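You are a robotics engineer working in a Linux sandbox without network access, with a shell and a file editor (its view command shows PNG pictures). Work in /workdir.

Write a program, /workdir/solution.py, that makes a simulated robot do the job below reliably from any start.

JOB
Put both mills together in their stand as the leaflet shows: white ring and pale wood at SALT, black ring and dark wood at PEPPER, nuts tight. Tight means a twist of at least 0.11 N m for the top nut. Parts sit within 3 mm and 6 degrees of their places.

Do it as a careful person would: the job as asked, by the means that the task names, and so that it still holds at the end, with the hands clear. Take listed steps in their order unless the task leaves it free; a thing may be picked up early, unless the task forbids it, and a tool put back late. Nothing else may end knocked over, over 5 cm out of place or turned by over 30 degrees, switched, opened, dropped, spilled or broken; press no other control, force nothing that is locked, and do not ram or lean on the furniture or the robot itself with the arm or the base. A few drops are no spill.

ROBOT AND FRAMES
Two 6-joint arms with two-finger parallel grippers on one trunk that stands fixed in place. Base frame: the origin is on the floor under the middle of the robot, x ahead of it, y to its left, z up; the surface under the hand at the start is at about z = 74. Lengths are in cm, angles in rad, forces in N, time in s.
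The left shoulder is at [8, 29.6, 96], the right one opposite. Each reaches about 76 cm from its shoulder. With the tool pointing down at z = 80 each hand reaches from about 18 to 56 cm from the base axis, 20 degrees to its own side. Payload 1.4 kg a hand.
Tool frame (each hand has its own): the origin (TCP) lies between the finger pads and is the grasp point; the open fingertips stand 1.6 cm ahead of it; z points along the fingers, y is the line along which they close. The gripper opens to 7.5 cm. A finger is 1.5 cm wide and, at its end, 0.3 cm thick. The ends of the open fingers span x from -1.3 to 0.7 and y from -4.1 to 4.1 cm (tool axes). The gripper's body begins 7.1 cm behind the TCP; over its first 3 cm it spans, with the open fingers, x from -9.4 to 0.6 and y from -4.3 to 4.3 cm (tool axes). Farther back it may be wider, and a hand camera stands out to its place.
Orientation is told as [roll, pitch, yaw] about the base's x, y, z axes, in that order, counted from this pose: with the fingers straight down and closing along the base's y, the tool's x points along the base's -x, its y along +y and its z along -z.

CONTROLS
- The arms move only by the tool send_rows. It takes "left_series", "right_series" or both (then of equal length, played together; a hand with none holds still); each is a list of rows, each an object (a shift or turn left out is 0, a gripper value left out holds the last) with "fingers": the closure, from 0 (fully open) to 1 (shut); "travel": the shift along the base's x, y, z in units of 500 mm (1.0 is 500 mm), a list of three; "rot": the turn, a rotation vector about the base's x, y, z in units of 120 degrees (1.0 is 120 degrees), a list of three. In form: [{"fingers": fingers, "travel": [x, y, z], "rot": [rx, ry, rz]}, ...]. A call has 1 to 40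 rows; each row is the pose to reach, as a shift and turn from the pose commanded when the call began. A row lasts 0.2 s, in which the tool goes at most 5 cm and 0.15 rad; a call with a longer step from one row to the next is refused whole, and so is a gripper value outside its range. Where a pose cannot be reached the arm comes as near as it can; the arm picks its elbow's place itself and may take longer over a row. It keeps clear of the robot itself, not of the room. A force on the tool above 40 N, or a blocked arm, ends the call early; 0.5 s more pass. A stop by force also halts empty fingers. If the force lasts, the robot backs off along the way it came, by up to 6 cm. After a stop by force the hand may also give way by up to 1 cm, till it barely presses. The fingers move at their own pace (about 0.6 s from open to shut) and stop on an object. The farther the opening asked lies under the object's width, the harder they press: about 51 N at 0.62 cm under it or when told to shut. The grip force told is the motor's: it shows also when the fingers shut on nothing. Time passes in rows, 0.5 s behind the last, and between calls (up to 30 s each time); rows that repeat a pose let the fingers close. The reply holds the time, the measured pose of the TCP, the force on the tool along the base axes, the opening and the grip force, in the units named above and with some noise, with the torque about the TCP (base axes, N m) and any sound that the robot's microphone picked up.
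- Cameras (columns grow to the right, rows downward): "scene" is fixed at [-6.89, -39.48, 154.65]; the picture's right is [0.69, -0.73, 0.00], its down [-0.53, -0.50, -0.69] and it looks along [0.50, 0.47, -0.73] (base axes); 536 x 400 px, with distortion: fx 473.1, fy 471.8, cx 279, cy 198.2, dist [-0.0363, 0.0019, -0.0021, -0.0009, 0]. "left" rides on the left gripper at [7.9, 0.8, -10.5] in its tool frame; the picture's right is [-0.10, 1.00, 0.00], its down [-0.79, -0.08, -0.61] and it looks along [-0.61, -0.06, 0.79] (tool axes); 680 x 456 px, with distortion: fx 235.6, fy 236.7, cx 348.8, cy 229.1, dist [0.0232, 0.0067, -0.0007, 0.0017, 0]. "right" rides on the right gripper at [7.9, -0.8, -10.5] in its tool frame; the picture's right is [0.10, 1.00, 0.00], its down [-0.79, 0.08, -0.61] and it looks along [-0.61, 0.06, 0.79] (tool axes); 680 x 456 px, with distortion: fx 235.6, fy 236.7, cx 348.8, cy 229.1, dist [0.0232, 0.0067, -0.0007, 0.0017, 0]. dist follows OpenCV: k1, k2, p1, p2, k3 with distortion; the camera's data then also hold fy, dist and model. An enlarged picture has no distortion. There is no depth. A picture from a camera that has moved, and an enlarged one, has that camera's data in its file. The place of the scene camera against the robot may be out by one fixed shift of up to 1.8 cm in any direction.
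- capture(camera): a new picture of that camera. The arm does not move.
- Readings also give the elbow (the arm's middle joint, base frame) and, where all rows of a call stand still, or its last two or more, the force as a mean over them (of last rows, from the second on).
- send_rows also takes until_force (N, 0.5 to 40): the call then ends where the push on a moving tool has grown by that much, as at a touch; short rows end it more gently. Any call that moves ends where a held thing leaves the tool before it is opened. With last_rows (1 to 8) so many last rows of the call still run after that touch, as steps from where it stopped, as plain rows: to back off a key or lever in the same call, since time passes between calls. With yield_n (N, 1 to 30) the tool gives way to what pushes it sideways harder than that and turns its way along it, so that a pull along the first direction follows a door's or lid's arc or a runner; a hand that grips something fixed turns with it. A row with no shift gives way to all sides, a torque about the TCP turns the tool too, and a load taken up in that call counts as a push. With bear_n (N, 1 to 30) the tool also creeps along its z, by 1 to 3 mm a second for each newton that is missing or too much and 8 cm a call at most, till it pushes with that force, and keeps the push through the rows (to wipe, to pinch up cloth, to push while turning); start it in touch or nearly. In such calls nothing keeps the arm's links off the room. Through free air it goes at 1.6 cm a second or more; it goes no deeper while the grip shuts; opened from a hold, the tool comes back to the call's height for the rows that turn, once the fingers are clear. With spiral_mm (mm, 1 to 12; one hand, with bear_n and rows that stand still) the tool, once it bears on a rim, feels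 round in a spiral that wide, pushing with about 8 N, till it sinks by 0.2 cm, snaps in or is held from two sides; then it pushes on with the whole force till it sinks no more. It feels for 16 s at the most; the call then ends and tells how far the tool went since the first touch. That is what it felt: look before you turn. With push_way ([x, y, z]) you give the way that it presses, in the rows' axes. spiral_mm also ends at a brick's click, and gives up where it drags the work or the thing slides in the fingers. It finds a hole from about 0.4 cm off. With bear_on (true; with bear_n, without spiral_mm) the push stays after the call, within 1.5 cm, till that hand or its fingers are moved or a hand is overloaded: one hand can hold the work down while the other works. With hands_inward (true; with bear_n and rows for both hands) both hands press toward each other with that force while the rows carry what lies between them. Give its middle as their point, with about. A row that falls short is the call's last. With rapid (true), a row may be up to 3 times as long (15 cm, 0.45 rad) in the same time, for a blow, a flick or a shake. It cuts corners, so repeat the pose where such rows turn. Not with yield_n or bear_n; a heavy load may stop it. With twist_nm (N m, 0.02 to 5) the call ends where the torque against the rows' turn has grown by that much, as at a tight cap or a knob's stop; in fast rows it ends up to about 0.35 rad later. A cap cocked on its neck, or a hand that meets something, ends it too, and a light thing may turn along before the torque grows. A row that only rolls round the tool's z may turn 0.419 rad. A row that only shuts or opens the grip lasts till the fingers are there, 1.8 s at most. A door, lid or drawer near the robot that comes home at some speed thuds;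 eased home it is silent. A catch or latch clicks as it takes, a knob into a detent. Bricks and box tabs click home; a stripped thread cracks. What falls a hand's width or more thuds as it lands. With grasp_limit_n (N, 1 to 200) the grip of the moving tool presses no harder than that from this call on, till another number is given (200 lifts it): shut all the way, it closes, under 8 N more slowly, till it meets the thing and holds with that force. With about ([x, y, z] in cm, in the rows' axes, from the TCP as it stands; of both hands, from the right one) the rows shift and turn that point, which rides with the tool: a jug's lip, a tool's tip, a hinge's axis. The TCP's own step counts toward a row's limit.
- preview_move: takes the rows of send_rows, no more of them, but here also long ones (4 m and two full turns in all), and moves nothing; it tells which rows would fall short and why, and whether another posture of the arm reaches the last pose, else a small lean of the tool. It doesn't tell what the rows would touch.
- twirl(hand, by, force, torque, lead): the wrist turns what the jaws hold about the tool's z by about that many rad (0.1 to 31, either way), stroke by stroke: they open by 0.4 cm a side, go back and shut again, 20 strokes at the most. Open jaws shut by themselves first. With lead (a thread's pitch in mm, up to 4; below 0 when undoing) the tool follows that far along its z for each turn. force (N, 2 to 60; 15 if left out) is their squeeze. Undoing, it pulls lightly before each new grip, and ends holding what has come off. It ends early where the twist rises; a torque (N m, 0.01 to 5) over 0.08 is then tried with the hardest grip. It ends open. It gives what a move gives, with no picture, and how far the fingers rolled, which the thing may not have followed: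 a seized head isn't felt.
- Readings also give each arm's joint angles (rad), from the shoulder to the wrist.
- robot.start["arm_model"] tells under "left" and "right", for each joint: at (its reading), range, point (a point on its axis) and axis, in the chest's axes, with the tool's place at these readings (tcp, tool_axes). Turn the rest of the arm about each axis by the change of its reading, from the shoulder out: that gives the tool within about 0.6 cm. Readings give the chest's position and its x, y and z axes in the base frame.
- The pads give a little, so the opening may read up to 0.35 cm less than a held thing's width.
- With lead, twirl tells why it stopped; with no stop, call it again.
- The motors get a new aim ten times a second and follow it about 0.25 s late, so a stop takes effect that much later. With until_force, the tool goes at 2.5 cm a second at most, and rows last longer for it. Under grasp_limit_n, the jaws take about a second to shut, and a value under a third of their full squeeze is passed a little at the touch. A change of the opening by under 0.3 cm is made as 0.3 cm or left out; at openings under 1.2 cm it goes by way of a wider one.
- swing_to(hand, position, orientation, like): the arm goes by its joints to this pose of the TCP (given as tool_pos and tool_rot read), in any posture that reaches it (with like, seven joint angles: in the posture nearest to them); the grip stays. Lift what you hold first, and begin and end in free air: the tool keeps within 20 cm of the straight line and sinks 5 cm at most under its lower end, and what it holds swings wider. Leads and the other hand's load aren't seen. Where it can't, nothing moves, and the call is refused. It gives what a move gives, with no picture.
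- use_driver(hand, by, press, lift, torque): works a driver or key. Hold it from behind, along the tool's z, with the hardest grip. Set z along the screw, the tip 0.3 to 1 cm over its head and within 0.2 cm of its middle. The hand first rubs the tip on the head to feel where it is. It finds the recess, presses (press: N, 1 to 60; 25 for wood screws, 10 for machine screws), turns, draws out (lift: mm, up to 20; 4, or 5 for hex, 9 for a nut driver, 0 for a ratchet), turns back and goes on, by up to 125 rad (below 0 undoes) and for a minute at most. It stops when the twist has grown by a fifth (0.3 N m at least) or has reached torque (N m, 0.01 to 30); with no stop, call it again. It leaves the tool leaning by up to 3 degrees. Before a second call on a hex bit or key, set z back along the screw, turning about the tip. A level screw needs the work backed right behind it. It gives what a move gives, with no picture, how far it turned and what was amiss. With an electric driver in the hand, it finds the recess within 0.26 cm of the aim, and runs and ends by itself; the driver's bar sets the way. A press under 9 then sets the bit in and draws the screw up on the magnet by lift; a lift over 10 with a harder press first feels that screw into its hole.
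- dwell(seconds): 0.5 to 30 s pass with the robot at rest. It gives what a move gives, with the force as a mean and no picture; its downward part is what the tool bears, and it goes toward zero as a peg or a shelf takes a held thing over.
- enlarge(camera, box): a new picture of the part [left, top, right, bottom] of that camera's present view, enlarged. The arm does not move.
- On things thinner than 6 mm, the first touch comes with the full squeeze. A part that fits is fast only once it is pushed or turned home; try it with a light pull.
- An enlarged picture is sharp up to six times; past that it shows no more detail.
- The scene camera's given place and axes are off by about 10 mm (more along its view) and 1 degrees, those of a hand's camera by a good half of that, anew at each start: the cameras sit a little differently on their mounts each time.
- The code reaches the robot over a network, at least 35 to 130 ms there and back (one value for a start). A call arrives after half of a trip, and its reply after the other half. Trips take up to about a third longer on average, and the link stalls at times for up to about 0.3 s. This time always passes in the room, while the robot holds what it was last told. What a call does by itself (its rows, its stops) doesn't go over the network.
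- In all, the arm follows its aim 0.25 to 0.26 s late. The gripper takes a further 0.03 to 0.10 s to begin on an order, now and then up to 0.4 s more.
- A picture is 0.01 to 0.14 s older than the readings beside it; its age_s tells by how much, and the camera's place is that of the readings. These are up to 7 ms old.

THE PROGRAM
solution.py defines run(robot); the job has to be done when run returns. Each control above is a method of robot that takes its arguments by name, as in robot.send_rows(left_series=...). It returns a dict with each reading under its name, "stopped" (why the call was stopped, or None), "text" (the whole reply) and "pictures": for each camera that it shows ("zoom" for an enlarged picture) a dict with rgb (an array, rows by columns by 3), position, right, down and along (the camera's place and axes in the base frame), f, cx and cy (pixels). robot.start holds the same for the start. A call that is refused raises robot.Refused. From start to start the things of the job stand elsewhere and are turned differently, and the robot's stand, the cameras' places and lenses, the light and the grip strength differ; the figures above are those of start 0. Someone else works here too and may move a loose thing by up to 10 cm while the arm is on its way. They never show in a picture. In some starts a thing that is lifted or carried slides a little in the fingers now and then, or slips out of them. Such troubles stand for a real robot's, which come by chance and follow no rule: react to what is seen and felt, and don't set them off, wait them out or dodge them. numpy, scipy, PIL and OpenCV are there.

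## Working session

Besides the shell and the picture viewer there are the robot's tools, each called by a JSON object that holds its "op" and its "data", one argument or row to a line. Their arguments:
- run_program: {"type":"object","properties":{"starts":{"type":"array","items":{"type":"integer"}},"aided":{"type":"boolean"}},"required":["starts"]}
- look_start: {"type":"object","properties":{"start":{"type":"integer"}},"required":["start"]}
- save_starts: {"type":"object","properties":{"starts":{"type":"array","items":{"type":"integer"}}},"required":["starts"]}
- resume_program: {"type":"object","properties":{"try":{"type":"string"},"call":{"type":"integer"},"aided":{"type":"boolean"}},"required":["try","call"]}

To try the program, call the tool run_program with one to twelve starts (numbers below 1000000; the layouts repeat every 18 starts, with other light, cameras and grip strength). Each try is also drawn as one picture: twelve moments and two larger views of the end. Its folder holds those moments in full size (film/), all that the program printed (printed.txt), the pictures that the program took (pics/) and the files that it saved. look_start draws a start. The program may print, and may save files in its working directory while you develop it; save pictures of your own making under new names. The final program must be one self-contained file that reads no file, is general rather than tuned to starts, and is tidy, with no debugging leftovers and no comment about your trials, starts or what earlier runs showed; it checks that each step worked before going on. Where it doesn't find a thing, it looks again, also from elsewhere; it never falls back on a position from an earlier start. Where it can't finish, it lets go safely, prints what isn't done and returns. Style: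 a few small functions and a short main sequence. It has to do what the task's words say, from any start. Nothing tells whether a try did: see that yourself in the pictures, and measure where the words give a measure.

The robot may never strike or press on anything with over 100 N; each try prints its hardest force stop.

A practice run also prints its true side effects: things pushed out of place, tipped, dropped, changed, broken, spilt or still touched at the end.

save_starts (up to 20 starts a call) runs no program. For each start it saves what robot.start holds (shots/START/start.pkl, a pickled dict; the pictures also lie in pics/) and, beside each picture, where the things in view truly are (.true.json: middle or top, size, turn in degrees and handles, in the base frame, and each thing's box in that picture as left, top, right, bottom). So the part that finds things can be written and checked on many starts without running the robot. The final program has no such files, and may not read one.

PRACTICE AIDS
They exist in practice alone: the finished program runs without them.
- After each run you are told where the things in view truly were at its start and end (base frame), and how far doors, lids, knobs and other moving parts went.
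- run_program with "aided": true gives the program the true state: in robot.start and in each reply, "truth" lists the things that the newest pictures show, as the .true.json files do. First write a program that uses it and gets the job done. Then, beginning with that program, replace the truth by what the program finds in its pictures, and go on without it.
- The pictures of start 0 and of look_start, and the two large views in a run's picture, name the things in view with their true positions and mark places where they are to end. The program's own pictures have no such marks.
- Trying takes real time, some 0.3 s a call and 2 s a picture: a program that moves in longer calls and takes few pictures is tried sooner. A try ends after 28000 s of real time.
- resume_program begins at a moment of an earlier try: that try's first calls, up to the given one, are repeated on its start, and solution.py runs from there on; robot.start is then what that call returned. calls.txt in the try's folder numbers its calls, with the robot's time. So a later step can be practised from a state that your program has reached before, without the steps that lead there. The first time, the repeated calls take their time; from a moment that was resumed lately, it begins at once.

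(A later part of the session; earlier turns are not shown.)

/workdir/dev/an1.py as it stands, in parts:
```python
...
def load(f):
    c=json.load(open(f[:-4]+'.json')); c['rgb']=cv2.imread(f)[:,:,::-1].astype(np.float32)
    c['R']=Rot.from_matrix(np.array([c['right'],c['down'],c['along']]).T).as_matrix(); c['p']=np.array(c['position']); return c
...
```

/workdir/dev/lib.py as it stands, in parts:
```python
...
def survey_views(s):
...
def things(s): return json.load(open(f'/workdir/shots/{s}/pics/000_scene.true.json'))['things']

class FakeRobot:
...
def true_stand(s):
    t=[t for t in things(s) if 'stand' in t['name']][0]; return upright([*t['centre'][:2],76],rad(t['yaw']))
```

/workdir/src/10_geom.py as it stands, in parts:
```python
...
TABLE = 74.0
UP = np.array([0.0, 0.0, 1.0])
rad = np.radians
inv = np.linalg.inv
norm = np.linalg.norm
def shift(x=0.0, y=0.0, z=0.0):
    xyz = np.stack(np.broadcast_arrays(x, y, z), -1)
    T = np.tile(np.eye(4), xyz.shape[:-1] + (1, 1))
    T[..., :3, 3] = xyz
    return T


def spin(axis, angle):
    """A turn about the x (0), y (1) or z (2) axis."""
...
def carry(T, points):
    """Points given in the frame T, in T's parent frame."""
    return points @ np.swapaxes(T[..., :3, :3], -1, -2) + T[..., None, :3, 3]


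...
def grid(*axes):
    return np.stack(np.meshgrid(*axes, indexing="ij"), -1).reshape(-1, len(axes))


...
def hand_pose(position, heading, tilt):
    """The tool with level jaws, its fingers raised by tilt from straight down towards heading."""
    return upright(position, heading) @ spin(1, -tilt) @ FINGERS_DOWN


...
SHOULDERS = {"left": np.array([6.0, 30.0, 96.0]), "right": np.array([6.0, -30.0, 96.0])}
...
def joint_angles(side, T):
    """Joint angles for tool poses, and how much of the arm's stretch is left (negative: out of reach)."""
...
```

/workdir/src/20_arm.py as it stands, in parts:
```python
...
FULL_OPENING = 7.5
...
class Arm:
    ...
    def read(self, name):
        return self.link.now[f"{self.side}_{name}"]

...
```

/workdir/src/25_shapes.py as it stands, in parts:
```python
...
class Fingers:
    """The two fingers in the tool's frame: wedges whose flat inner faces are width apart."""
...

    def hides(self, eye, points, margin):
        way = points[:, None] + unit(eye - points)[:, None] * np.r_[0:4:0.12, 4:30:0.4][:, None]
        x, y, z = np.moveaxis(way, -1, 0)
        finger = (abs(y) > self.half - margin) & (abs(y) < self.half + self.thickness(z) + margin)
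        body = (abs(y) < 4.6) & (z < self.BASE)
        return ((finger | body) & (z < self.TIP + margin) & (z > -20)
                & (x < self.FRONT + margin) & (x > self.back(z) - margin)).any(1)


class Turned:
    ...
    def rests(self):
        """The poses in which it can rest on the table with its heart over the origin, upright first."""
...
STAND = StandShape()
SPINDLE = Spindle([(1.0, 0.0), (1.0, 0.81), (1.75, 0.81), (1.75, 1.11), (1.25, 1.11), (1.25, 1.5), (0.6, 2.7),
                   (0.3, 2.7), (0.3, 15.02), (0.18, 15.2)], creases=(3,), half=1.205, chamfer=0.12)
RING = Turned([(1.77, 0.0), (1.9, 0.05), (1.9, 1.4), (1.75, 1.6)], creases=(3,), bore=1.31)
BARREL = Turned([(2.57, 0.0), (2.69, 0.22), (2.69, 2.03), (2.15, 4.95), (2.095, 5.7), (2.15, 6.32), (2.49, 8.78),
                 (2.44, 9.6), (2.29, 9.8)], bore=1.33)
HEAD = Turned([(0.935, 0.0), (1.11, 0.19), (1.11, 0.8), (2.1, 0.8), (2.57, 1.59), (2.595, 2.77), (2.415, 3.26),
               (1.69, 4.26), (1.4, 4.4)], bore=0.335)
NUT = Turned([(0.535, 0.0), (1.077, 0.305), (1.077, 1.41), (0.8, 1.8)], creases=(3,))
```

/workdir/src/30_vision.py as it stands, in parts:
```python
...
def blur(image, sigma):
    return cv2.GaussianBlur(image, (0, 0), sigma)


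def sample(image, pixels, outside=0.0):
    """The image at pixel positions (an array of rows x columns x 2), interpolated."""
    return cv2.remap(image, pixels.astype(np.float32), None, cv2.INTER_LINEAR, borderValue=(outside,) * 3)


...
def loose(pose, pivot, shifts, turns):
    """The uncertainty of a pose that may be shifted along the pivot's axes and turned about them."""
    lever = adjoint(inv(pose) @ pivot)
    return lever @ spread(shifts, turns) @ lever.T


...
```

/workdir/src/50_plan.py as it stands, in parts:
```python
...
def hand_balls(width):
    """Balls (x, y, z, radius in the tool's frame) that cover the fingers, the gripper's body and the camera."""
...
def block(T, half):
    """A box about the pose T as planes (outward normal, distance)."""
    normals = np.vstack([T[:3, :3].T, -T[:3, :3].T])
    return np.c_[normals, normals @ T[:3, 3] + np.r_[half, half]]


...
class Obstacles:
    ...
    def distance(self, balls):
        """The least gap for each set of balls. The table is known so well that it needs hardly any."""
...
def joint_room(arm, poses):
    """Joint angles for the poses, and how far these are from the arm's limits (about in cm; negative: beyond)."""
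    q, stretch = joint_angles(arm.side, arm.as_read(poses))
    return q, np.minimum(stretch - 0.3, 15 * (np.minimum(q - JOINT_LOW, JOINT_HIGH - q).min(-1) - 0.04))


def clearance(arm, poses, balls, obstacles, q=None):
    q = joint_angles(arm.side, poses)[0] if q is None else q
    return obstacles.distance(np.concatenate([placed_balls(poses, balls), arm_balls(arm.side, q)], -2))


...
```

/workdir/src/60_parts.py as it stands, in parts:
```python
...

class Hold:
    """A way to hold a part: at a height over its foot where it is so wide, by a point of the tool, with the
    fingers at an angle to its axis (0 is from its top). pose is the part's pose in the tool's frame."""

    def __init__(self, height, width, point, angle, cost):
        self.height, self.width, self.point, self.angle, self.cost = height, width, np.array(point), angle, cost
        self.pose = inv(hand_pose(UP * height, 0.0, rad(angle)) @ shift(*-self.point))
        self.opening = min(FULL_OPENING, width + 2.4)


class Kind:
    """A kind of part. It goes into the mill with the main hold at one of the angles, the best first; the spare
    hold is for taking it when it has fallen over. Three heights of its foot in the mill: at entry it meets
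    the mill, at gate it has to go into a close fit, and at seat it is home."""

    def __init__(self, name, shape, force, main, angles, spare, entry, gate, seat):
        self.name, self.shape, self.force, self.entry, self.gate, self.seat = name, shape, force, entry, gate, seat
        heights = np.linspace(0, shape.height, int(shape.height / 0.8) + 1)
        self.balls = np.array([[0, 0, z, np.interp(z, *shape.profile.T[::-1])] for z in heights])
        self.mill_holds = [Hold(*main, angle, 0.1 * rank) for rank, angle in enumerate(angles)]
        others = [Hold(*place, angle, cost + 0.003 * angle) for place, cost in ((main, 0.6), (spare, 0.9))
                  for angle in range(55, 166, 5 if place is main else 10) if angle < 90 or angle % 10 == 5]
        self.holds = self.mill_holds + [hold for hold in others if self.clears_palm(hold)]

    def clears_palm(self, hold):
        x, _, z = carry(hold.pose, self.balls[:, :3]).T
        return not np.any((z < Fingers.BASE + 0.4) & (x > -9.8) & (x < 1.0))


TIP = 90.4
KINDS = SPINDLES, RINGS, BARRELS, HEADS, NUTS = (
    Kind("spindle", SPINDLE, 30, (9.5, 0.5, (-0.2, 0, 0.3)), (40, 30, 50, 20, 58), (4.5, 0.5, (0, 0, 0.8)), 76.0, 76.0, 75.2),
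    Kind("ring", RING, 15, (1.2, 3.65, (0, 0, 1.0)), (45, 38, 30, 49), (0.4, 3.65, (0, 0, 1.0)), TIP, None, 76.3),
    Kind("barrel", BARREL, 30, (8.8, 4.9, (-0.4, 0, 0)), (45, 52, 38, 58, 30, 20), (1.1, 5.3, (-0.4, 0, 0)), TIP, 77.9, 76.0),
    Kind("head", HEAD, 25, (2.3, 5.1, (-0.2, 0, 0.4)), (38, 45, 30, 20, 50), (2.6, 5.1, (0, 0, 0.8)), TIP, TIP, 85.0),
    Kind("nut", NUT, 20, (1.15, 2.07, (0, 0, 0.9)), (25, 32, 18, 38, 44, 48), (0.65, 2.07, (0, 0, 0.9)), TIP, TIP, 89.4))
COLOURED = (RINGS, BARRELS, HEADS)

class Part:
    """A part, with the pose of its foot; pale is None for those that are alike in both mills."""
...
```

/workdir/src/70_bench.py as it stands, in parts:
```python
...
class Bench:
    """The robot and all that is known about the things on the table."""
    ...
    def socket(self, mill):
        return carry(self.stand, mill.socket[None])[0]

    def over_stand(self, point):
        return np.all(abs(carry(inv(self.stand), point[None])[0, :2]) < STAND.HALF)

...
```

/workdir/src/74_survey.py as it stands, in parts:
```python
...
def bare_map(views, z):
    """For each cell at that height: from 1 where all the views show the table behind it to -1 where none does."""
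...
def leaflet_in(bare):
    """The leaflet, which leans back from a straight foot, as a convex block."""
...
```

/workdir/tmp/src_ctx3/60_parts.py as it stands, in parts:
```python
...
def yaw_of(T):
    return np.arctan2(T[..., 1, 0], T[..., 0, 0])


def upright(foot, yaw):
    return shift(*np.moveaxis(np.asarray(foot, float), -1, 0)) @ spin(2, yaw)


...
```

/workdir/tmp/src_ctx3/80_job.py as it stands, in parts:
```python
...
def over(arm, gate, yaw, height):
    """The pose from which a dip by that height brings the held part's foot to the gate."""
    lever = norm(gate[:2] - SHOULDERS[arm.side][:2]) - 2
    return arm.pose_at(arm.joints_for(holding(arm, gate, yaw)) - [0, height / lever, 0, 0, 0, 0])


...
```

```bash
cd /workdir; python3 - <<'E'
import re
p='src/60_parts.py'; s=open(p).read()
old=s[s.index('class Hold:'):s.index('TIP = 90.4')]
new='''class Hold:
    """A way to hold a part: at a height over its foot, by a point of the tool, with the fingers at an angle to its
    axis (0 is from its top) and the camera towards its foot unless flipped. pose is the part's in the tool's frame."""

    def __init__(self, height, point, angle, flip, cost):
        self.point, self.cost = np.array(point), cost
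        self.pose = inv(hand_pose(UP * height, 0.0, rad(angle)) @ spin(2, flip) @ shift(*-self.point))


class Kind:
    """A kind of part. It goes into the mill with the main hold, where it is so wide, at one of the angles, the best
    first; the spare hold is for taking it when it has fallen over. Three heights of its foot in the mill: at entry
    it meets the mill, at gate it has to go into a close fit, and at seat it is home."""

    def __init__(self, name, shape, force, width, main, angles, spare, entry, gate, seat):
        self.name, self.shape, self.force, self.entry, self.gate, self.seat = name, shape, force, entry, gate, seat
        self.width, self.opening = width, min(FULL_OPENING, width + 2.4)
        heights = np.linspace(0, shape.height, int(shape.height / 0.8) + 1)
        self.balls = np.array([[0, 0, z, np.interp(z, *shape.profile.T[::-1])] for z in heights])
        self.mill_holds = [Hold(*main, angle, 0.0, 0.1 * rank) for rank, angle in enumerate(angles)]
        others = [Hold(*place, angle, flip, cost + 0.003 * angle) for place, cost in ((main, 0.6), (spare, 0.9))
                  for flip in (0.0, np.pi) for angle in (45, 55, 62, 69, 76, 90, 110, 135, 160)]
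        self.holds = self.mill_holds + [hold for hold in others if self.clears_palm(hold)]

    def clears_palm(self, hold):
        x, _, z = carry(hold.pose, self.balls[:, :3]).T
        return not np.any((z < Fingers.BASE + 0.4) & (x > -9.8) & (x < 1.0))


'''
s=s.replace(old,new)
old=s[s.index('KINDS = '):s.index('COLOURED')]
new='''KINDS = SPINDLES, RINGS, BARRELS, HEADS, NUTS = (
    Kind("spindle", SPINDLE, 30, 0.5, (9.5, (-0.2, 0, 0.3)), (40, 30, 50, 20, 58), (4.5, (0, 0, 0.8)), 76.0, 76.0, 75.2),
    Kind("ring", RING, 15, 3.65, (1.2, (0, 0, 1.0)), (45, 38, 30, 49), (0.4, (0, 0, 1.0)), TIP, None, 76.3),
    Kind("barrel", BARREL, 30, 5.1, (8.8, (-0.4, 0, 0)), (45, 52, 38, 58, 30, 20), (1.1, (-0.4, 0, 0)), TIP, 77.9, 76.0),
    Kind("head", HEAD, 25, 5.1, (2.3, (-0.2, 0, 0.4)), (38, 45, 30, 20, 50), (2.6, (0, 0, 0.8)), TIP, TIP, 85.0),
    Kind("nut", NUT, 20, 2.07, (1.15, (0, 0, 0.9)), (25, 32, 18, 38, 44, 48), (0.65, (0, 0, 0.9)), TIP, TIP, 89.4))
'''
s=s.replace(old,new); open(p,'w').write(s)
E
cat > src/78_choose.py <<'E'


# ---------------------------------------------------------------- choosing holds and places
# A table of ease has an entry for each hold and each of the TURNS of the hand round the part's axis.

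TURNS = rad(np.arange(0, 360, 7.5))
QUARTER, BACK_OFF, LIFT, IMPOSSIBLE = 12, 5.5, 2.5, -9.0


def ease(arm, way, grips, opening, obstacles):
    """How easy it is to take a part along the way with each of the grips (its poses in the tool's frame) and to
    back off at the end with open fingers, judged by the gaps to things and to the arm's limits."""
    poses = way @ spin(2, TURNS)[:, None] @ inv(grips)[:, None, None]
    poses = np.concatenate([poses, poses[:, :, -1:] @ shift(z=-BACK_OFF * np.array([0.5, 1]))], 2)
    table, rows = np.full(poses.shape[:2], IMPOSSIBLE), (poses[..., 0, 2, 2] < 0) & (abs(poses[..., 0, 2, 1]) < 0.2)
    rows &= joint_angles(arm.side, poses)[1].min(-1) > -3
    if rows.any():
        q, room = joint_room(arm, poses[rows])
        rows[rows], q, room = room.min(1) > 0, q[room.min(1) > 0], room[room.min(1) > 0].min(1)
    if rows.any():
        gaps = clearance(arm, poses[rows], hand_balls(opening), obstacles, q).min(1)
        score = 1.6 + 0.3 * np.minimum(room, 2) + np.minimum(gaps, 2.5) - 0.3 * np.minimum(q[:, 0, 5] ** 2, 3)
        table[rows] = np.where(gaps > 0.45, score, IMPOSSIBLE)
    return table


def grips_of(holds):
    return np.array([hold.pose for hold in holds])


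def ease_at(bench, arm, part, place, grips):
    """The ease of taking the part up from that place, or of putting it down there."""
    return ease(arm, shift(z=np.array([LIFT, 0])) @ place, grips, part.kind.opening, bench.obstacles([part]))


def lowest(kind, grip):
    """How low the foot can be taken; with a ring, the spindle's tip would meet the gripper's body."""
    return max(kind.seat, TIP + 0.6 + (grip[2, 3] - Fingers.BASE) / grip[2, 2]) if kind is RINGS else kind.seat


def clockwise_run(table):
    """For each entry, through how many more the hand can then turn clockwise."""
    return np.cumprod([np.roll(table, k, -1) > 0 for k in range(1, 19)], 0).sum(0)


def ease_in(bench, arm, part, mill, grips):
    """The ease of putting the part into the mill. A nut has to be given its first turn too."""
    kind, obstacles, tables = part.kind, bench.obstacles([part, *mill.parts.values()]), []
    for grip in grips:
        heights = np.linspace(kind.entry + 2, lowest(kind, grip), 4)
        tables.append(ease(arm, bench.in_mill(mill, heights), grip[None], kind.opening, obstacles)[0])
    if kind is NUTS:
        run = clockwise_run(np.array(tables))
        return np.where(run >= 4, tables + 0.15 * np.minimum(run - 10, 0), IMPOSSIBLE)
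    return np.array(tables)


class Move:
    """The best way to carry a part with one grip, given both arms' tables of ease for taking and putting.
    With a period, the hand's turn round the part has to be the same at both ends but for so many entries."""

    def __init__(self, bench, part, takes, puts, place, period=1):
        holds, self.part, self.place = part.kind.holds[:puts.shape[1]], part, place
        takes, puts = takes[:, :len(holds)], np.tile(puts.reshape(2, len(holds), -1, period).max(2), len(TURNS) // period)
        scores = np.minimum(takes, puts) + 0.2 * np.maximum(takes, puts) - np.array([[hold.cost] for hold in holds])
        scores[np.minimum(takes, puts) < 0] = IMPOSSIBLE
        side, hold, turn = np.unravel_index(scores.argmax(), scores.shape)
        self.arm, self.hold, self.score = bench.arms[side], holds[hold], scores.max()
        self.grip = self.hold.pose @ spin(2, -TURNS[turn])

    def __bool__(self):
        return bool(self.score > IMPOSSIBLE)


def free_spots(bench, part, near):
    """Places on the table with room round them, the nearest to the point first."""
    spots = np.c_[grid(np.arange(22, 64, 5.0), np.arange(-60, 61, 6.0)), np.zeros(189) + TABLE]
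    reach = np.min([norm(spots[:, :2] - shoulder[:2], axis=1) for shoulder in SHOULDERS.values()], 0)
    on_table = sample(blur(bench.table, 5 / CELL), (spots[None, :, :2] - CELLS[0, 0]) / CELL)[0] > 0.5
    gaps = bench.obstacles([part]).distance(np.c_[spots + 2 * UP, np.full(len(spots), -9.0)][:, None]) - 9
    spots = spots[on_table & (reach > 28) & (reach < 58) & (gaps > 4.4)]
    return spots[np.argsort(norm(spots[:, :2] - near[:2], axis=1))]


def best_of(moves, good=3.5):
    """The first good one of the moves, else the best."""
    best = None
    for move in moves:
        if move and move.score > good:
            return move
        if move and (best is None or move.score > best.score):
            best = move
    return best


def choose(bench, part, mill):
    """The next move for the part: into the mill, else to stand where it can be taken for that, else to lie where it
    can be taken to be stood up."""
    def at(place):
        return np.array([ease_at(bench, arm, part, place, grips_of(part.kind.holds)) for arm in bench.arms])

    here = at(part.pose)
    into = np.array([ease_in(bench, arm, part, mill, grips_of(part.kind.mill_holds)) for arm in bench.arms])
    direct = Move(bench, part, here, into, None, QUARTER if part.kind is SPINDLES else 1)
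    if direct:
        return direct
    spots, standing = free_spots(bench, part, (part.foot + bench.socket(mill)) / 2)[:24], []

    def to_stand():
        for place in shift(*spots.T):
            table = at(place)
            if Move(bench, part, table, into, None).score > 2:
                standing.append(table)
                yield Move(bench, part, here, table, place)

    def to_lie():
        for spot in spots[::4]:
            for yaw in rad(np.arange(0, 360, 45)):
                place = upright(spot * [1, 1, 0], yaw) @ part.kind.shape.lying()
                table = at(place)
                if Move(bench, part, table, np.max(standing, 0), None):
                    yield Move(bench, part, here, table, place)

    return best_of(to_stand()) or (best_of(to_lie(), 2.0) if standing and not part.stands else None)
E
python3 - <<'E'
p='/workdir/src/70_bench.py'; s=open(p).read()
s=s.replace('''    def over_stand(self''','''    def in_mill(self, mill, height):
        """The pose of a part in the mill with its foot at that height."""
        return shift(*self.socket(mill)[:2], height) @ spin(2, yaw_of(self.stand))

    def over_stand(self''')
open(p,'w').write(s)
p='/workdir/src/25_shapes.py'; s=open(p).read()
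s=s.replace('''    def hides(self, eye, points, margin):
        rays''','''    def lying(self):
        return min(self.rests(), key=lambda T: abs(T[2, 2]))

    def hides(self, eye, points, margin):
        rays''')
open(p,'w').write(s)
E
cat >> dev/lib.py <<'E'

def true_bench(s):
    b=Bench(FakeRobot(s)); b.stand=true_stand(s); T=things(s)
    b.mills[0].socket,b.mills[1].socket=STAND.SOCKETS
    for k in KINDS:
        for t in T:
            if k.name in t['name']:
                if t.get('tilt',0)>20: print('   tilted',t)
                b.parts.append(Part(k,None,upright([*t['centre'][:2],TABLE],rad(t['yaw']))))
    b.table=np.ones(CELLS.shape[:2],np.float32)
    L=[t for t in T if 'leaflet' in t['name']]
    return b,L
E
python3 - <<'E'
exec(open('/workdir/dev/lib.py').read())
for s in range(18):
    T=things(s); print(s,len(T),[ (t['centre'],t['yaw'],t['size']) for t in T if 'leaflet' in t['name']], sorted(t['name'].split()[-1][:2] for t in T))
for sh in (SPINDLE,RING,BARREL,HEAD,NUT): print([np.degrees(np.arccos(T[2,2])).round() for T in sh.rests()])
print(os.listdir('/workdir/shots/0/pics'))
E
```

```text
0 11 [] ['ba', 'ba', 'he', 'he', 'nu', 'nu', 'ri', 'ri', 'sp', 'sp', 'st']
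1 11 [] ['ba', 'ba', 'he', 'he', 'nu', 'nu', 'ri', 'ri', 'sp', 'sp', 'st']
2 11 [] ['ba', 'ba', 'he', 'he', 'nu', 'nu', 'ri', 'ri', 'sp', 'sp', 'st']
3 11 [] ['ba', 'ba', 'he', 'he', 'nu', 'nu', 'ri', 'ri', 'sp', 'sp', 'st']
4 11 [] ['ba', 'ba', 'he', 'he', 'nu', 'nu', 'ri', 'ri', 'sp', 'sp', 'st']
5 11 [] ['ba', 'ba', 'he', 'he', 'nu', 'nu', 'ri', 'ri', 'sp', 'sp', 'st']
6 11 [] ['ba', 'ba', 'he', 'he', 'nu', 'nu', 'ri', 'ri', 'sp', 'sp', 'st']
7 11 [] ['ba', 'ba', 'he', 'he', 'nu', 'nu', 'ri', 'ri', 'sp', 'sp', 'st']
8 11 [] ['ba', 'ba', 'he', 'he', 'nu', 'nu', 'ri', 'ri', 'sp', 'sp', 'st']
9 11 [] ['ba', 'ba', 'he', 'he', 'nu', 'nu', 'ri', 'ri', 'sp', 'sp', 'st']
10 11 [] ['ba', 'ba', 'he', 'he', 'nu', 'nu', 'ri', 'ri', 'sp', 'sp', 'st']
11 11 [] ['ba', 'ba', 'he', 'he', 'nu', 'nu', 'ri', 'ri', 'sp', 'sp', 'st']
12 11 [] ['ba', 'ba', 'he', 'he', 'nu', 'nu', 'ri', 'ri', 'sp', 'sp', 'st']
13 12 [([73.7, -50.4, 87.3], -128.0, [42.0, 19.3, 26.5])] ['ba', 'ba', 'he', 'he', 'le', 'nu', 'nu', 'ri', 'ri', 'sp', 'sp', 'st']
14 11 [] ['ba', 'ba', 'he', 'he', 'nu', 'nu', 'ri', 'ri', 'sp', 'sp', 'st']
15 11 [] ['ba', 'ba', 'he', 'he', 'nu', 'nu', 'ri', 'ri', 'sp', 'sp', 'st']
16 11 [] ['ba', 'ba', 'he', 'he', 'nu', 'nu', 'ri', 'ri', 'sp', 'sp', 'st']
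17 11 [] ['ba', 'ba', 'he', 'he', 'nu', 'nu', 'ri', 'ri', 'sp', 'sp', 'st']
[np.float64(0.0), np.float64(96.0)]
[np.float64(0.0), np.float64(90.0), np.float64(180.0)]
[np.float64(0.0), np.float64(92.0), np.float64(180.0)]
[np.float64(0.0), np.float64(34.0), np.float64(59.0), np.float64(89.0), np.float64(126.0), np.float64(180.0)]
[np.float64(0.0), np.float64(90.0), np.float64(125.0), np.float64(180.0)]
['000_scene.png', '000_left.json', '000_left.png', '000_scene.json', '000_scene.true.json', '000_right.true.json', '000_right.png', '000_left.true.json', '000_right.json']
```

```bash
cd /workdir; cat > dev/mk_maps.py <<'E'
exec(open('/workdir/dev/lib.py').read())
out={}
for s in range(12):
    V=survey_views(s); bare=bare_map(V,TABLE+.2); out[s]=(bare,leaflet_in(bare))
pickle.dump(out,open('/workdir/tmp/maps.pkl','wb'))
E
python3 dev/mk_maps.py
python3 - <<'E'
p='/workdir/dev/lib.py'; s=open(p).read()
s=s.replace('''    L=[t for t in T if 'leaflet' in t['name']]
    return b,L''','''    M=pickle.load(open('/workdir/tmp/maps.pkl','rb'))
    if s in M: b.table,b.leaflet=M[s]
    else: b.leaflet=block(shift(200,0,TABLE),(20,100,27))
    return b''')
open(p,'w').write(s)
E
cat > dev/t_plan.py <<'E'
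exec(open('/workdir/dev/lib.py').read())
for s in map(int,sys.argv[1:]):
    b=true_bench(s); t0=time.time(); line=[]
    for kind in KINDS:
        parts=b.loose(kind)
        for p in parts:
            o=''
            for m in b.mills:
                mv=choose(b,p,m)
                o+=' --  ' if not mv else f" {mv.arm.side[0]}{mv.score:.1f}"+('' if mv.place is None else '*')
            line.append(kind.name[0]+o)
        for p,m in zip(parts,b.mills):
            if kind is SPINDLES:
                into=np.array([ease_in(b,a,p,m,grips_of(kind.mill_holds[:1])) for a in b.arms]).reshape(2,4,12).max(1)
                line.append(f'[{(into>0).mean(1).max():.2f}]')
            m.parts[kind]=p; p.pose=b.in_mill(m,kind.seat)
    print(f'{s:2d}',' |'.join(line),f'{time.time()-t0:.0f}s',flush=True)
E
python3 dev/t_plan.py $(seq 0 17)
```

```text
 0 s l5.5 l5.6 |s l5.6 l5.6 |[1.00] |[1.00] |r l5.6 l5.6 |r l5.5 l5.5 |b l5.6 l5.6 |b l5.1 l5.1 |h r5.2 l4.8 |h l5.6 l5.6 |n l5.6 l5.6 |n r4.4 r5.6* 6s
 1 s l5.4 l5.4 |s l5.4 l5.4 |[1.00] |[0.92] |r r5.6 l5.6 |r l5.4 l5.4 |b l5.6 l5.6 |b r5.5 r5.3 |h r5.6 r5.5 |h l5.6 l5.6 |n l5.6 l5.3 |n r5.5 r4.8 5s
 2 s l5.6 l5.6 |s r5.6 r5.6 |[1.00] |[1.00] |r l5.6 r5.6 |r r5.4 r5.4 |b l5.6 l5.6 |b l5.6 l5.6 |h l5.6 l5.6 |h l5.6 l5.6 |n l5.1 l5.1 |n r5.6 r5.5 7s
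 3 s l5.6 l5.6 |s l5.6 l5.6 |[1.00] |[0.75] |r l5.6 l5.4 |r l5.4 l5.2 |b l5.6 l5.2 |b l5.6 l5.2 |h l5.6 l5.6 |h l5.6 l5.6 |n l5.6 l5.3 |n r5.5* r5.5* 7s
 4 s l5.6 l5.6 |s r5.3 r5.6 |[1.00] |[1.00] |r l5.6 r5.6 |r l5.6 l5.6 |b l5.6 l5.5 |b l5.6 r5.5 |h r4.6* r4.6* |h l5.6 l5.5 |n l4.4 l4.3 |n r5.6* r5.1 6s
 5 s r5.6 r5.6 |s r5.6 r5.6 |[1.00] |[1.00] |r r5.6 r5.6 |r r5.6 r5.6 |b l5.5 l5.6 |b r5.6 l5.6 |h l5.4 l5.4 |h l5.6 l5.6 |n l5.5 l5.6 |n r5.2 r5.6 7s
 6 s r5.4 r5.4 |s r5.6 l5.5 |[1.00] |[0.83] |r r5.6 l5.6 |r l5.4 l5.1 |b l5.6 l5.5 |b r5.6 r5.0 |h r5.6 r5.2 |h r5.6 l5.6 |n l5.6 l5.2 |n r5.5 l5.2 6s
 7 s l5.6 r5.6 |s l5.6 l5.6 |[1.00] |[1.00] |r l5.6 l5.6 |r l5.4 l5.3 |b l5.6 l5.6 |b r5.2 r5.5 |h r4.9 r5.6 |h l5.6 l5.6 |n l5.3 l5.2 |n r5.6* r5.2 5s
 8 s l5.6 l5.6 |s l5.6 l5.6 |[1.00] |[1.00] |r r5.6 r5.6 |r l5.0 l4.8 |b l5.6 l4.7 |b r5.6 r5.5 |h r5.6 r5.5 |h l5.6 l5.5 |n l5.2 l4.9 |n r5.2 r5.1 5s
 9 s l5.5 l5.5 |s l5.5 r5.6 |[1.00] |[1.00] |r l5.6 r5.6 |r l5.6 l5.6 |b l5.6 l5.6 |b l5.6 r5.6 |h r5.0 r5.4 |h l5.6 l5.6 |n l4.8 l4.8 |n --   --   17s
10 s l5.6 l5.6 |s l5.6 l5.6 |[1.00] |[1.00] |r l5.4 l5.4 |r l5.2 l5.2 |b l5.6 l5.6 |b l5.6 l5.6 |h l5.6 l5.6 |h l5.6 l5.6 |n l5.6 l5.6 |n l5.1 l5.1 5s
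11 s l5.4 l5.4 |s r5.4* r5.4 |[1.00] |[1.00] |r l5.6 r5.6 |r l5.2 l5.2 |b l5.6 l5.6 |b l5.5 l5.5 |h l5.5 l5.5 |h l5.6 l5.6 |n --   --   |n r5.6* r4.7 14s
12 s l5.6 r5.6 |s r5.6 r5.6 |[1.00] |[1.00] |r r5.6 r5.6 |r r5.6 r5.6 |b l5.6 l5.6 |b r5.6 r5.6 |h r5.5 r5.5 |h l5.6 l5.6 |n l5.6 l5.3 |n r5.6 r5.5 6s
   tilted {'name': 'mill barrel', 'centre': [13.6, -56.7, 76.5], 'size': [5.4, 5.4, 9.8], 'yaw': -174.0, 'tilt': 92, 'foot_top_z': [73.1, 80.0], 'box': [270, 90, 305, 120]}
13 s r5.6 r5.6 |s r4.9 r4.9 |[1.00] |[1.00] |r r5.4 l5.6 |r r5.6 l5.6 |b r5.6 r5.6 |b r5.2 r5.2 |h r5.6 r5.6 |h r5.6 r5.6 |n --   --   |n r5.6 r5.6 17s
14 s l5.6 l5.4 |s l5.6 r5.6 |[1.00] |[0.92] |r l5.6 r5.6 |r l5.5 l5.4 |b l5.6 l5.3 |b l4.9 r5.5 |h l5.6 r5.4 |h l5.6 r5.5 |n l5.2 l4.6 |n --   --   19s
15 s l5.6 l5.6 |s r5.6 r5.6 |[1.00] |[1.00] |r r5.6 l5.6 |r r5.6 r5.6 |b l5.5 l5.6 |b r5.5 r5.5 |h r5.1 r5.1 |h l5.6 l5.6 |n l5.2 l5.3 |n l5.2 r5.6 7s
16 s l5.6 r5.5 |s r5.6 r5.6 |[1.00] |[0.75] |r l5.6 r5.5 |r r5.6 r5.6 |b l5.6 l5.2 |b r5.6 r5.5 |h r5.6 r5.5 |h l5.6 l5.3 |n l5.5 l4.2 |n r5.6 r5.1 7s
17 s l5.6 l5.6 |s l5.6 l5.6 |[1.00] |[0.83] |r l5.6 l5.6 |r l5.6 l5.6 |b l5.6 l5.5 |b r5.6 r5.6 |h r5.6 r5.6 |h l5.1 l5.1 |n r5.6 r5.3 |n r5.6 r5.3 7s
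```

```bash
cd /workdir; cat > dev/t_run.py <<'E'
exec(open('/workdir/dev/lib.py').read())
for s in range(18):
    b=true_bench(s); line=[]
    for kind in KINDS:
        for p,m in zip(b.loose(kind),b.mills): m.parts[kind]=p; p.pose=b.in_mill(m,kind.seat)
    for m in b.mills:
        for a in b.arms:
            tab=ease(a,b.in_mill(m,np.array([90.3,89.3])),grips_of(NUTS.mill_holds),NUTS.opening,b.obstacles(list(m.parts.values())))
            run=clockwise_run(tab)*(tab>0); line.append(f"{a.side[0]} r{norm((b.socket(m)-SHOULDERS[a.side])[:2]):.0f} "+' '.join(f'{x*7.5:3.0f}' for x in run.max(1)))
    print(f'{s:2d}',' | '.join(line))
E
python3 dev/t_run.py; python3 - <<'E'
exec(open('/workdir/dev/lib.py').read())
for s in (4,9,11,13,14):
    print(s,[(t['name'].split()[-1],t['centre'][:2]) for t in things(s)], [t['yaw'] for t in things(s) if 'stand' in t['name']])
E
```

```text
 0 l r51 112 128  52 128 128 135 | r r63   0   0   0   0  45  60 | l r47 135 135 128 135 135 135 | r r71   0   0   0   0   0   0
 1 l r45 135 135 135 135 135 135 | r r53  82 112   0 120 128 128 | l r55  38  98   0 112 112 128 | r r62   0   0   0   0  60  75
 2 l r36 135 135 135 135 135 135 | r r47 135 135 128 135 135 135 | l r47 135 135 128 135 135 135 | r r53  90 112   0 128 128 128
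 3 l r45 135 135 135 135 135 135 | r r66   0   0   0   0   0  30 | l r57   0  75   0  98 112 112 | r r72   0   0   0   0   0   0
 4 l r55  52  98   0 112 120 128 | r r66   0   0   0   0   0  15 | l r60   0   0   0  60  90  90 | r r60   0   0   0  60  90  90
 5 l r53  98 112   0 128 128 128 | r r57   0  68   0  98 112 112 | l r42 135 135 135 135 135 135 | r r50 120 128  82 135 135 135
 6 l r49 128 135 105 135 135 135 | r r53  90 105   0 120 120 135 | l r58   0  38   0  82  98 112 | r r64   0   0   0   0  38  60
 7 l r53  90 112   0 120 128 135 | r r65   0   0   0   0   0  38 | l r57   0  68   0  90 105 112 | r r58   0  52   0  82  98 112
 8 l r50 120 128  90 135 135 135 | r r57   0  68   0  90 105 112 | l r61   0   0   0  30  68  82 | r r60   0   0   0  52  82  90
 9 l r47 135 135 128 135 135 135 | r r65   0   0   0   0   0  45 | l r51 105 120  45 135 135 135 | r r57   0  60   0  90 105 105
10 l r46 135 135 135 135 135 135 | r r72   0   0   0   0   0   0 | l r50 128 128  98 135 135 135 | r r65   0   0   0   0   0  45
11 l r53  82 105   0 120 128 128 | r r71   0   0   0   0   0   0 | l r55  52  98   0 112 120 120 | r r62   0   0   0   0  52  75
12 l r47 135 135 135 135 135 135 | r r43 135 135 135 135 135 135 | l r56  22  90   0 105 112 120 | r r52  98 120   0 128 128 135
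   tilted {'name': 'mill barrel', 'centre': [13.6, -56.7, 76.5], 'size': [5.4, 5.4, 9.8], 'yaw': -174.0, 'tilt': 92, 'foot_top_z': [73.1, 80.0], 'box': [270, 90, 305, 120]}
13 l r72   0   0   0   0   0   0 | r r43 135 135 135 135 135 135 | l r61   0   0   0  45  75  90 | r r38 135 135 135 135 135 135
14 l r58   0  38   0  82  98 105 | r r67   0   0   0   0   0   0 | l r63   0   0   0   0  52  68 | r r61   0   0   0  45  75  90
15 l r57   0  60   0  90 105 105 | r r59   0   0   0  68  90  98 | l r47 135 135 128 135 135 135 | r r51 112 128  68 128 135 135
16 l r53  90 120   0 120 135 135 | r r50 112 128  82 135 135 135 | l r63   0   0   0   0  52  68 | r r60   0   0   0  68  82  98
17 l r53  82 112   0 128 128 128 | r r44 135 135 135 135 135 135 | l r61   0   0   0  38  68  82 | r r55  52  98   0 112 120 120
4 [('stand', [56.9, 5.7]), ('spindle', [42.8, 35.9]), ('ring', [43.7, -11.1]), ('barrel', [67.1, 34.1]), ('head', [75.8, -31.8]), ('spindle', [44.9, -26.4]), ('ring', [49.2, 32.6]), ('barrel', [41.4, 13.9]), ('head', [49.9, 51.1]), ('nut', [59.3, 20.3]), ('nut', [52.6, -25.6])] [-90.0]
9 [('stand', [50.5, 11.2]), ('spindle', [35.8, 26.9]), ('ring', [42.3, -8.4]), ('barrel', [64.2, 11.3]), ('head', [67.9, -7.3]), ('spindle', [52.9, -11.7]), ('ring', [55.7, 33.4]), ('barrel', [36.4, 18.9]), ('head', [43.7, 49.5]), ('nut', [44.6, 25.9]), ('nut', [70.3, 2.6])] [-89.0]
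11 [('stand', [56.4, 13.1]), ('spindle', [68.3, 9.2]), ('ring', [47.7, -13.9]), ('barrel', [39.1, 13.3]), ('head', [55.6, -11.9]), ('spindle', [67.8, -7.5]), ('ring', [57.6, 29.7]), ('barrel', [43.1, -25.1]), ('head', [35.9, 41.4]), ('nut', [79.7, 32.4]), ('nut', [56.5, -21.8])] [-101.0]
13 [('stand', [46.1, -23.1]), ('spindle', [40.3, -33.6]), ('ring', [28.5, -17.1]), ('barrel', [66.7, -18.1]), ('head', [41.6, -49.4]), ('spindle', [22.7, -45.0]), ('ring', [47.4, 1.8]), ('barrel', [13.6, -56.7]), ('head', [56.6, -8.6]), ('nut', [78.1, -18.1]), ('nut', [46.8, -62.8]), ('leaflet', [73.7, -50.4])] [125.0]
14 [('stand', [59.7, 3.6]), ('spindle', [50.2, 35.7]), ('ring', [46.3, -8.1]), ('barrel', [57.9, 30.7]), ('head', [36.8, -24.1]), ('spindle', [37.5, 10.3]), ('ring', [43.9, 21.9]), ('barrel', [53.9, -21.9]), ('head', [34.1, 18.8]), ('nut', [45.6, 30.0]), ('nut', [73.7, -7.2])] [-93.0]
```

```bash
cd /workdir; cat dev/e6.py; cat dev/hooks2.py; cat runs/008_start3/log.txt | cut -c1-200 | head -50
```

```text
def polar(side, heading, reach, z, aim, tilt):
    s = 1 if side == 'left' else -1
    h = s * rad(heading)
    return hand_pose([6 + reach * np.cos(h), 30 * s + reach * np.sin(h), z], h + s * rad(aim), rad(tilt))
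@guarded
def run(robot):
    link = Link(robot); _LINK.append(link); arms = [Arm(link, s) for s in ('left', 'right')]
    st = truth('stand')[0]
    sky = Obstacles([], [block(shift(50, 0, 74), (80, 100, 16))], [])
    def go(arm, T):
        if not travel(arm, T, hand_balls(7.5), sky): dbg('no way', T[:3, 3])
    for arm in arms: go(arm, polar(arm.side, 40, 30, 99, 0, 5))
    for arm in arms:
        go(arm, polar(arm.side, 0, 34, 98, 0, 0))
        measure_mount(arm); dbg(arm.side, 'mount', to_twist(arm.mount @ inv(arm.given_mount)), arm.mount[:3, 3] - arm.given_mount[:3, 3])
        arm.open_to(0)
        for heading, reach, z, tilt in ((-40, 32, 100, 0), (-32, 48, 101, 20), (0, 48, 101, 20), (5, 28, 100, -4), (32, 48, 101, 20), (50, 28, 100, -4)):
            go(arm, polar(arm.side, heading, reach, z, 0, tilt))
            for box in ([20, 0, 390, 248], [300, 0, 670, 248]):
                View(link.call('enlarge', camera=arm.side, box=box)['pictures']['zoom'], arm.pose @ arm.mount, arm); LOG[-1]['tag'] = 'survey'
        go(arm, polar(arm.side, 40, 30, 99, 0, 5))
    cal = Calibration(arms, [*st['centre'][:2], rad(st['yaw'])]); cal.deviation[:3] = [.03, .03, .005]; cal.cov = spread(cal.deviation)
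    for arm in arms:
        for T in calibration_poses(arm, cal.stand()[:3, 3], 12):
            go(arm, T); before = arm.pose; ok = cal.observe(arm)
            d = displacement(before, arm.pose); f = [e for e in LOG if e['kind'] == 'fit'][-1]
            dbg(arm.side, ok, 'q %.2f vis %.2f' % (f['quality'], f['visible']), 'innov mm', to_twist(inv(before) @ f['pose'] @ inv(cal.stand()) @ arm.pose)[:3] * 10, d[:3] * 10, np.degrees(d[3:]))
        dbg(arm.errors[:3], np.degrees(arm.errors[3:16]), arm.errors[16:19], np.degrees(arm.errors[19:]))
        go(arm, polar(arm.side, 40, 30, 99, 0, 5))
    LOG.append(dict(kind='cal', x=cal.x, cov=cal.cov, sights=cal.sights, mounts={a.side: (a.mount, a.given_mount) for a in arms}))


# ======================= dev: truth-based set-up and tracing
def tr_of(word, near):
    c = truth(word)
    return min(c, key=lambda t: norm(np.array(t['centre']) - near)) if c else None
def tshow(part, tag, arm=None):
    P = arm.pose @ arm.grip_pose if arm and arm.held else part.pose; mid = carry(P, part.kind.shape.middle[None])[0]
    t = tr_of(part.kind.name, mid)
    s = f"{tag:10s} {part.kind.name} est {mid} ax {np.degrees(P[:2, 2])} yaw {np.degrees(yaw_of(P)):.1f}"
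    if t: s += f" | truth {t['centre']} z {t['foot_top_z'][0]} yaw {t['yaw']} tilt {t['tilt']}"
    if arm: s += f" | F {arm.read('ft_force')} Tz {arm.read('ft_torque')[2]} w {arm.width} ahead {np.round(arm.ahead * 1000).astype(int)}"
    dbg(s); return t
def tag(name, **k): [e for e in LOG if e['kind'] == 'view'][-1].update(tag=name, **k)
def traced(name, after):
    f = globals()[name]
    def g(*a, **k):
        n = _N['call']; r = f(*a, **k); after(r, _N['call'] - n, *a, **k); return r
    globals()[name] = g
_settle = Arm.settle
def settle(self, goal, point, within, tries=10):
    n = _N['call']; r = _settle(self, goal, point, within, tries); off = displacement(self.pose @ shift(*point), goal @ shift(*point))
    dbg('   settle', r, _N['call'] - n, 'calls; off mm', off[:3] * 10, 'deg', np.degrees(off[3:])); return r
Arm.settle = settle
traced('measure', lambda r, n, bench, views, shape, pose, cov, but=None: dbg('   measure', shape_name(shape), 'p', [v.index for v in views], 'q', np.round([e['quality'] for e in LOG if e['kind'] == 'fit'][-len(views):], 2), 'change mm', displacement(pose, r[0])[:3] * 10, np.degrees(displacement(pose, r[0])[3:])))
traced('check_grip', lambda r, n, bench, arm, *a: tshow(arm.held, 'grip', arm))
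traced('dip', lambda r, n, arm, depth: (tshow(arm.held, 'dip', arm), dbg('      foot', held_foot(arm))))
traced('lower', lambda r, n, arm, *a: tshow(arm.held, f'lower {n}', arm))
traced('find_gate', lambda r, n, *a: dbg('   gate', r))
traced('watching_pose', lambda r, n, *a: dbg('   watcher', None if r is None else r[:3, 3]))
def true_setup(robot):
    b = Bench(robot); _LINK.append(b.link); st = truth('stand')[0]; seen = {}
    def note():
        for t in truth(''):
            if t['name'].split()[-1] in [k.name for k in KINDS]: seen[(t['name'].split()[-1], round(t['centre'][0]), round(t['centre'][1]))] = t
    note()
    for arm in b.arms: b.park(arm)
    for arm in b.arms:
        b.go(arm, over_table(arm, 0, 40, 98, 10)); measure_mount(arm); arm.look(); note(); b.park(arm)
    cal = Calibration(b.arms, [*st['centre'][:2], rad(st['yaw'])]); cal.deviation[:3] = [.03, .03, .005]; cal.cov = spread(cal.deviation)
    for arm in b.arms:
        for T in calibration_poses(arm, cal.stand()[:3, 3], 8): b.go(arm, T); cal.observe(arm); note()
        b.park(arm)
    K = {k.name: k for k in KINDS}; b.stand = cal.stand()
    b.parts = [Part(K[n], None, upright([*t['centre'][:2], TABLE], rad(t['yaw']))) for (n, _, _), t in seen.items()]
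    dbg(len(b.parts), 'parts'); return b
[   9 p  3   13.6] left mount [-0.43 -0.22  0.08 -0.   -0.   -0.  ] [-0.39 -0.25  0.1 ]
[  36 p 18   38.2] right mount [ 0.21 -0.4  -0.1   0.   -0.   -0.01] [ 0.25 -0.46 -0.07]
[  58 p 31   59.5] left True q 1.00 vis 0.77 innov mm [-0.37 -0.77 -1.01] [-2.16 -0.85  4.89] [-0.77 -0.77  1.67]
[  60 p 32   62.8] left True q 0.99 vis 0.94 innov mm [-0.31  0.25 -0.1 ] [-0.13 -0.01 -1.27] [ 0.31 -0.01 -0.26]
[  62 p 33   69.5] left True q 0.99 vis 1.00 innov mm [-0.31 -0.22 -0.32] [0.69 1.05 0.44] [-0.37  0.07  0.04]
[  64 p 34   73.9] left True q 0.99 vis 0.78 innov mm [-0.34  0.27 -0.12] [0.57 0.03 1.4 ] [ 0.   -0.01 -0.05]
[  66 p 35   78.4] left True q 0.99 vis 0.86 innov mm [ 0.17 -0.31 -0.08] [-0.15 -0.09  0.65] [ 0.03  0.02 -0.03]
[  68 p 36   82.4] left True q 0.99 vis 0.96 innov mm [-0.31  0.15 -0.16] [ 0.24 -0.18 -0.19] [-0.02 -0.12 -0.05]
[  70 p 37   85.5] left True q 1.00 vis 0.69 innov mm [-0.39 -0.2   0.22] [-0.01  0.11  0.06] [ 0.03 -0.04  0.01]
[  72 p 38   89.6] left True q 1.00 vis 1.00 innov mm [-1.15 -1.19  0.29] [ 0.55  0.13 -0.1 ] [0.08 0.04 0.02]
[  74 p 39   93.7] left True q 0.93 vis 0.90 innov mm [-0.56 -0.25 -0.34] [ 0.03  0.03 -0.18] [ 0.02 -0.03 -0.  ]
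[  76 p 40   95.8] left True q 0.99 vis 0.77 innov mm [-0.96  0.22 -1.13] [0.07 0.09 0.03] [-0.09 -0.01 -0.02]
[  78 p 41   98.7] left True q 0.99 vis 1.00 innov mm [-0.78 -0.12  0.27] [-0.08  0.17 -0.04] [0.   0.02 0.01]
[  80 p 42  105.2] left True q 1.00 vis 0.76 innov mm [-0.33  0.33  0.37] [-0.08 -0.08  0.02] [ 0.    0.01 -0.01]
[  80 p 42  105.2] [-0.25  0.06  0.08] [-0.03 -0.74  0.01  0.04  0.24  0.06 -0.61 -0.05  1.39 -0.37 -0.11 -0.19 -0.55] [ 0.07  0.03 -0.05] [ 0.11 -0.17 -0.09]
[  83 p 43  114.0] right True q 0.94 vis 0.99 innov mm [ 0.45 -2.41 -1.53] [-1.09  0.96  5.49] [-0.32 -2.53  3.54]
[  85 p 44  116.6] right True q 0.90 vis 1.00 innov mm [-0.38 -0.33 -0.06] [-0.6   0.7   0.07] [ 0.06  0.65 -1.09]
[  87 p 45  120.8] right True q 0.99 vis 1.00 innov mm [-0.12 -0.57 -0.16] [-1.53  0.92 -3.08] [-0.09 -0.24  0.13]
[  89 p 46  123.8] right True q 0.95 vis 1.00 innov mm [-0.92 -0.22  0.08] [ 0.1  -0.2  -0.59] [-0.32 -0.02 -0.06]
[  91 p 47  127.9] right True q 0.88 vis 1.00 innov mm [-0.33 -0.14  1.02] [ 0.89 -1.85 -1.04] [0.01 0.1  0.04]
[  93 p 48  131.5] right True q 0.77 vis 1.00 innov mm [-0.31 -0.08 -0.36] [ 0.1  -0.23 -0.85] [-0.06 -0.08 -0.06]
[  95 p 49  135.4] right True q 0.85 vis 0.98 innov mm [-0.22 -0.4   0.  ] [0.15 0.49 0.02] [ 0.07 -0.08  0.03]
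[  97 p 50  137.8] right True q 0.99 vis 0.63 innov mm [-0.4   0.    0.57] [-0.08 -0.36  0.09] [-0.01 -0.06 -0.02]
[  99 p 51  140.7] right True q 0.88 vis 1.00 innov mm [ 0.11 -0.31 -0.24] [-0.07  0.05 -0.35] [-0.02  0.08 -0.03]
[ 101 p 52  144.2] right True q 0.94 vis 1.00 innov mm [-0.04 -0.07 -0.12] [-0.07  0.14 -0.15] [0.02 0.02 0.04]
[ 103 p 53  147.9] right True q 0.99 vis 1.00 innov mm [0.05 0.32 0.38] [ 0.32 -0.2   0.32] [ 0.02  0.   -0.05]
[ 105 p 54  149.9] right True q 0.89 vis 1.00 innov mm [ 0.52 -0.27 -0.11] [0.12 0.01 0.07] [-0.01  0.   -0.01]
[ 105 p 54  149.9] [-0.57 -0.1   0.65] [-0.11 -0.92  0.    0.03  0.89  0.42 -2.29  0.33  2.44 -0.25 -0.32 -0.2  -1.02] [ 0.06  0.01 -0.02] [-0.1  -0.33 -0.05]
[ 106 p 54  155.7] real 149.90528964996338
```

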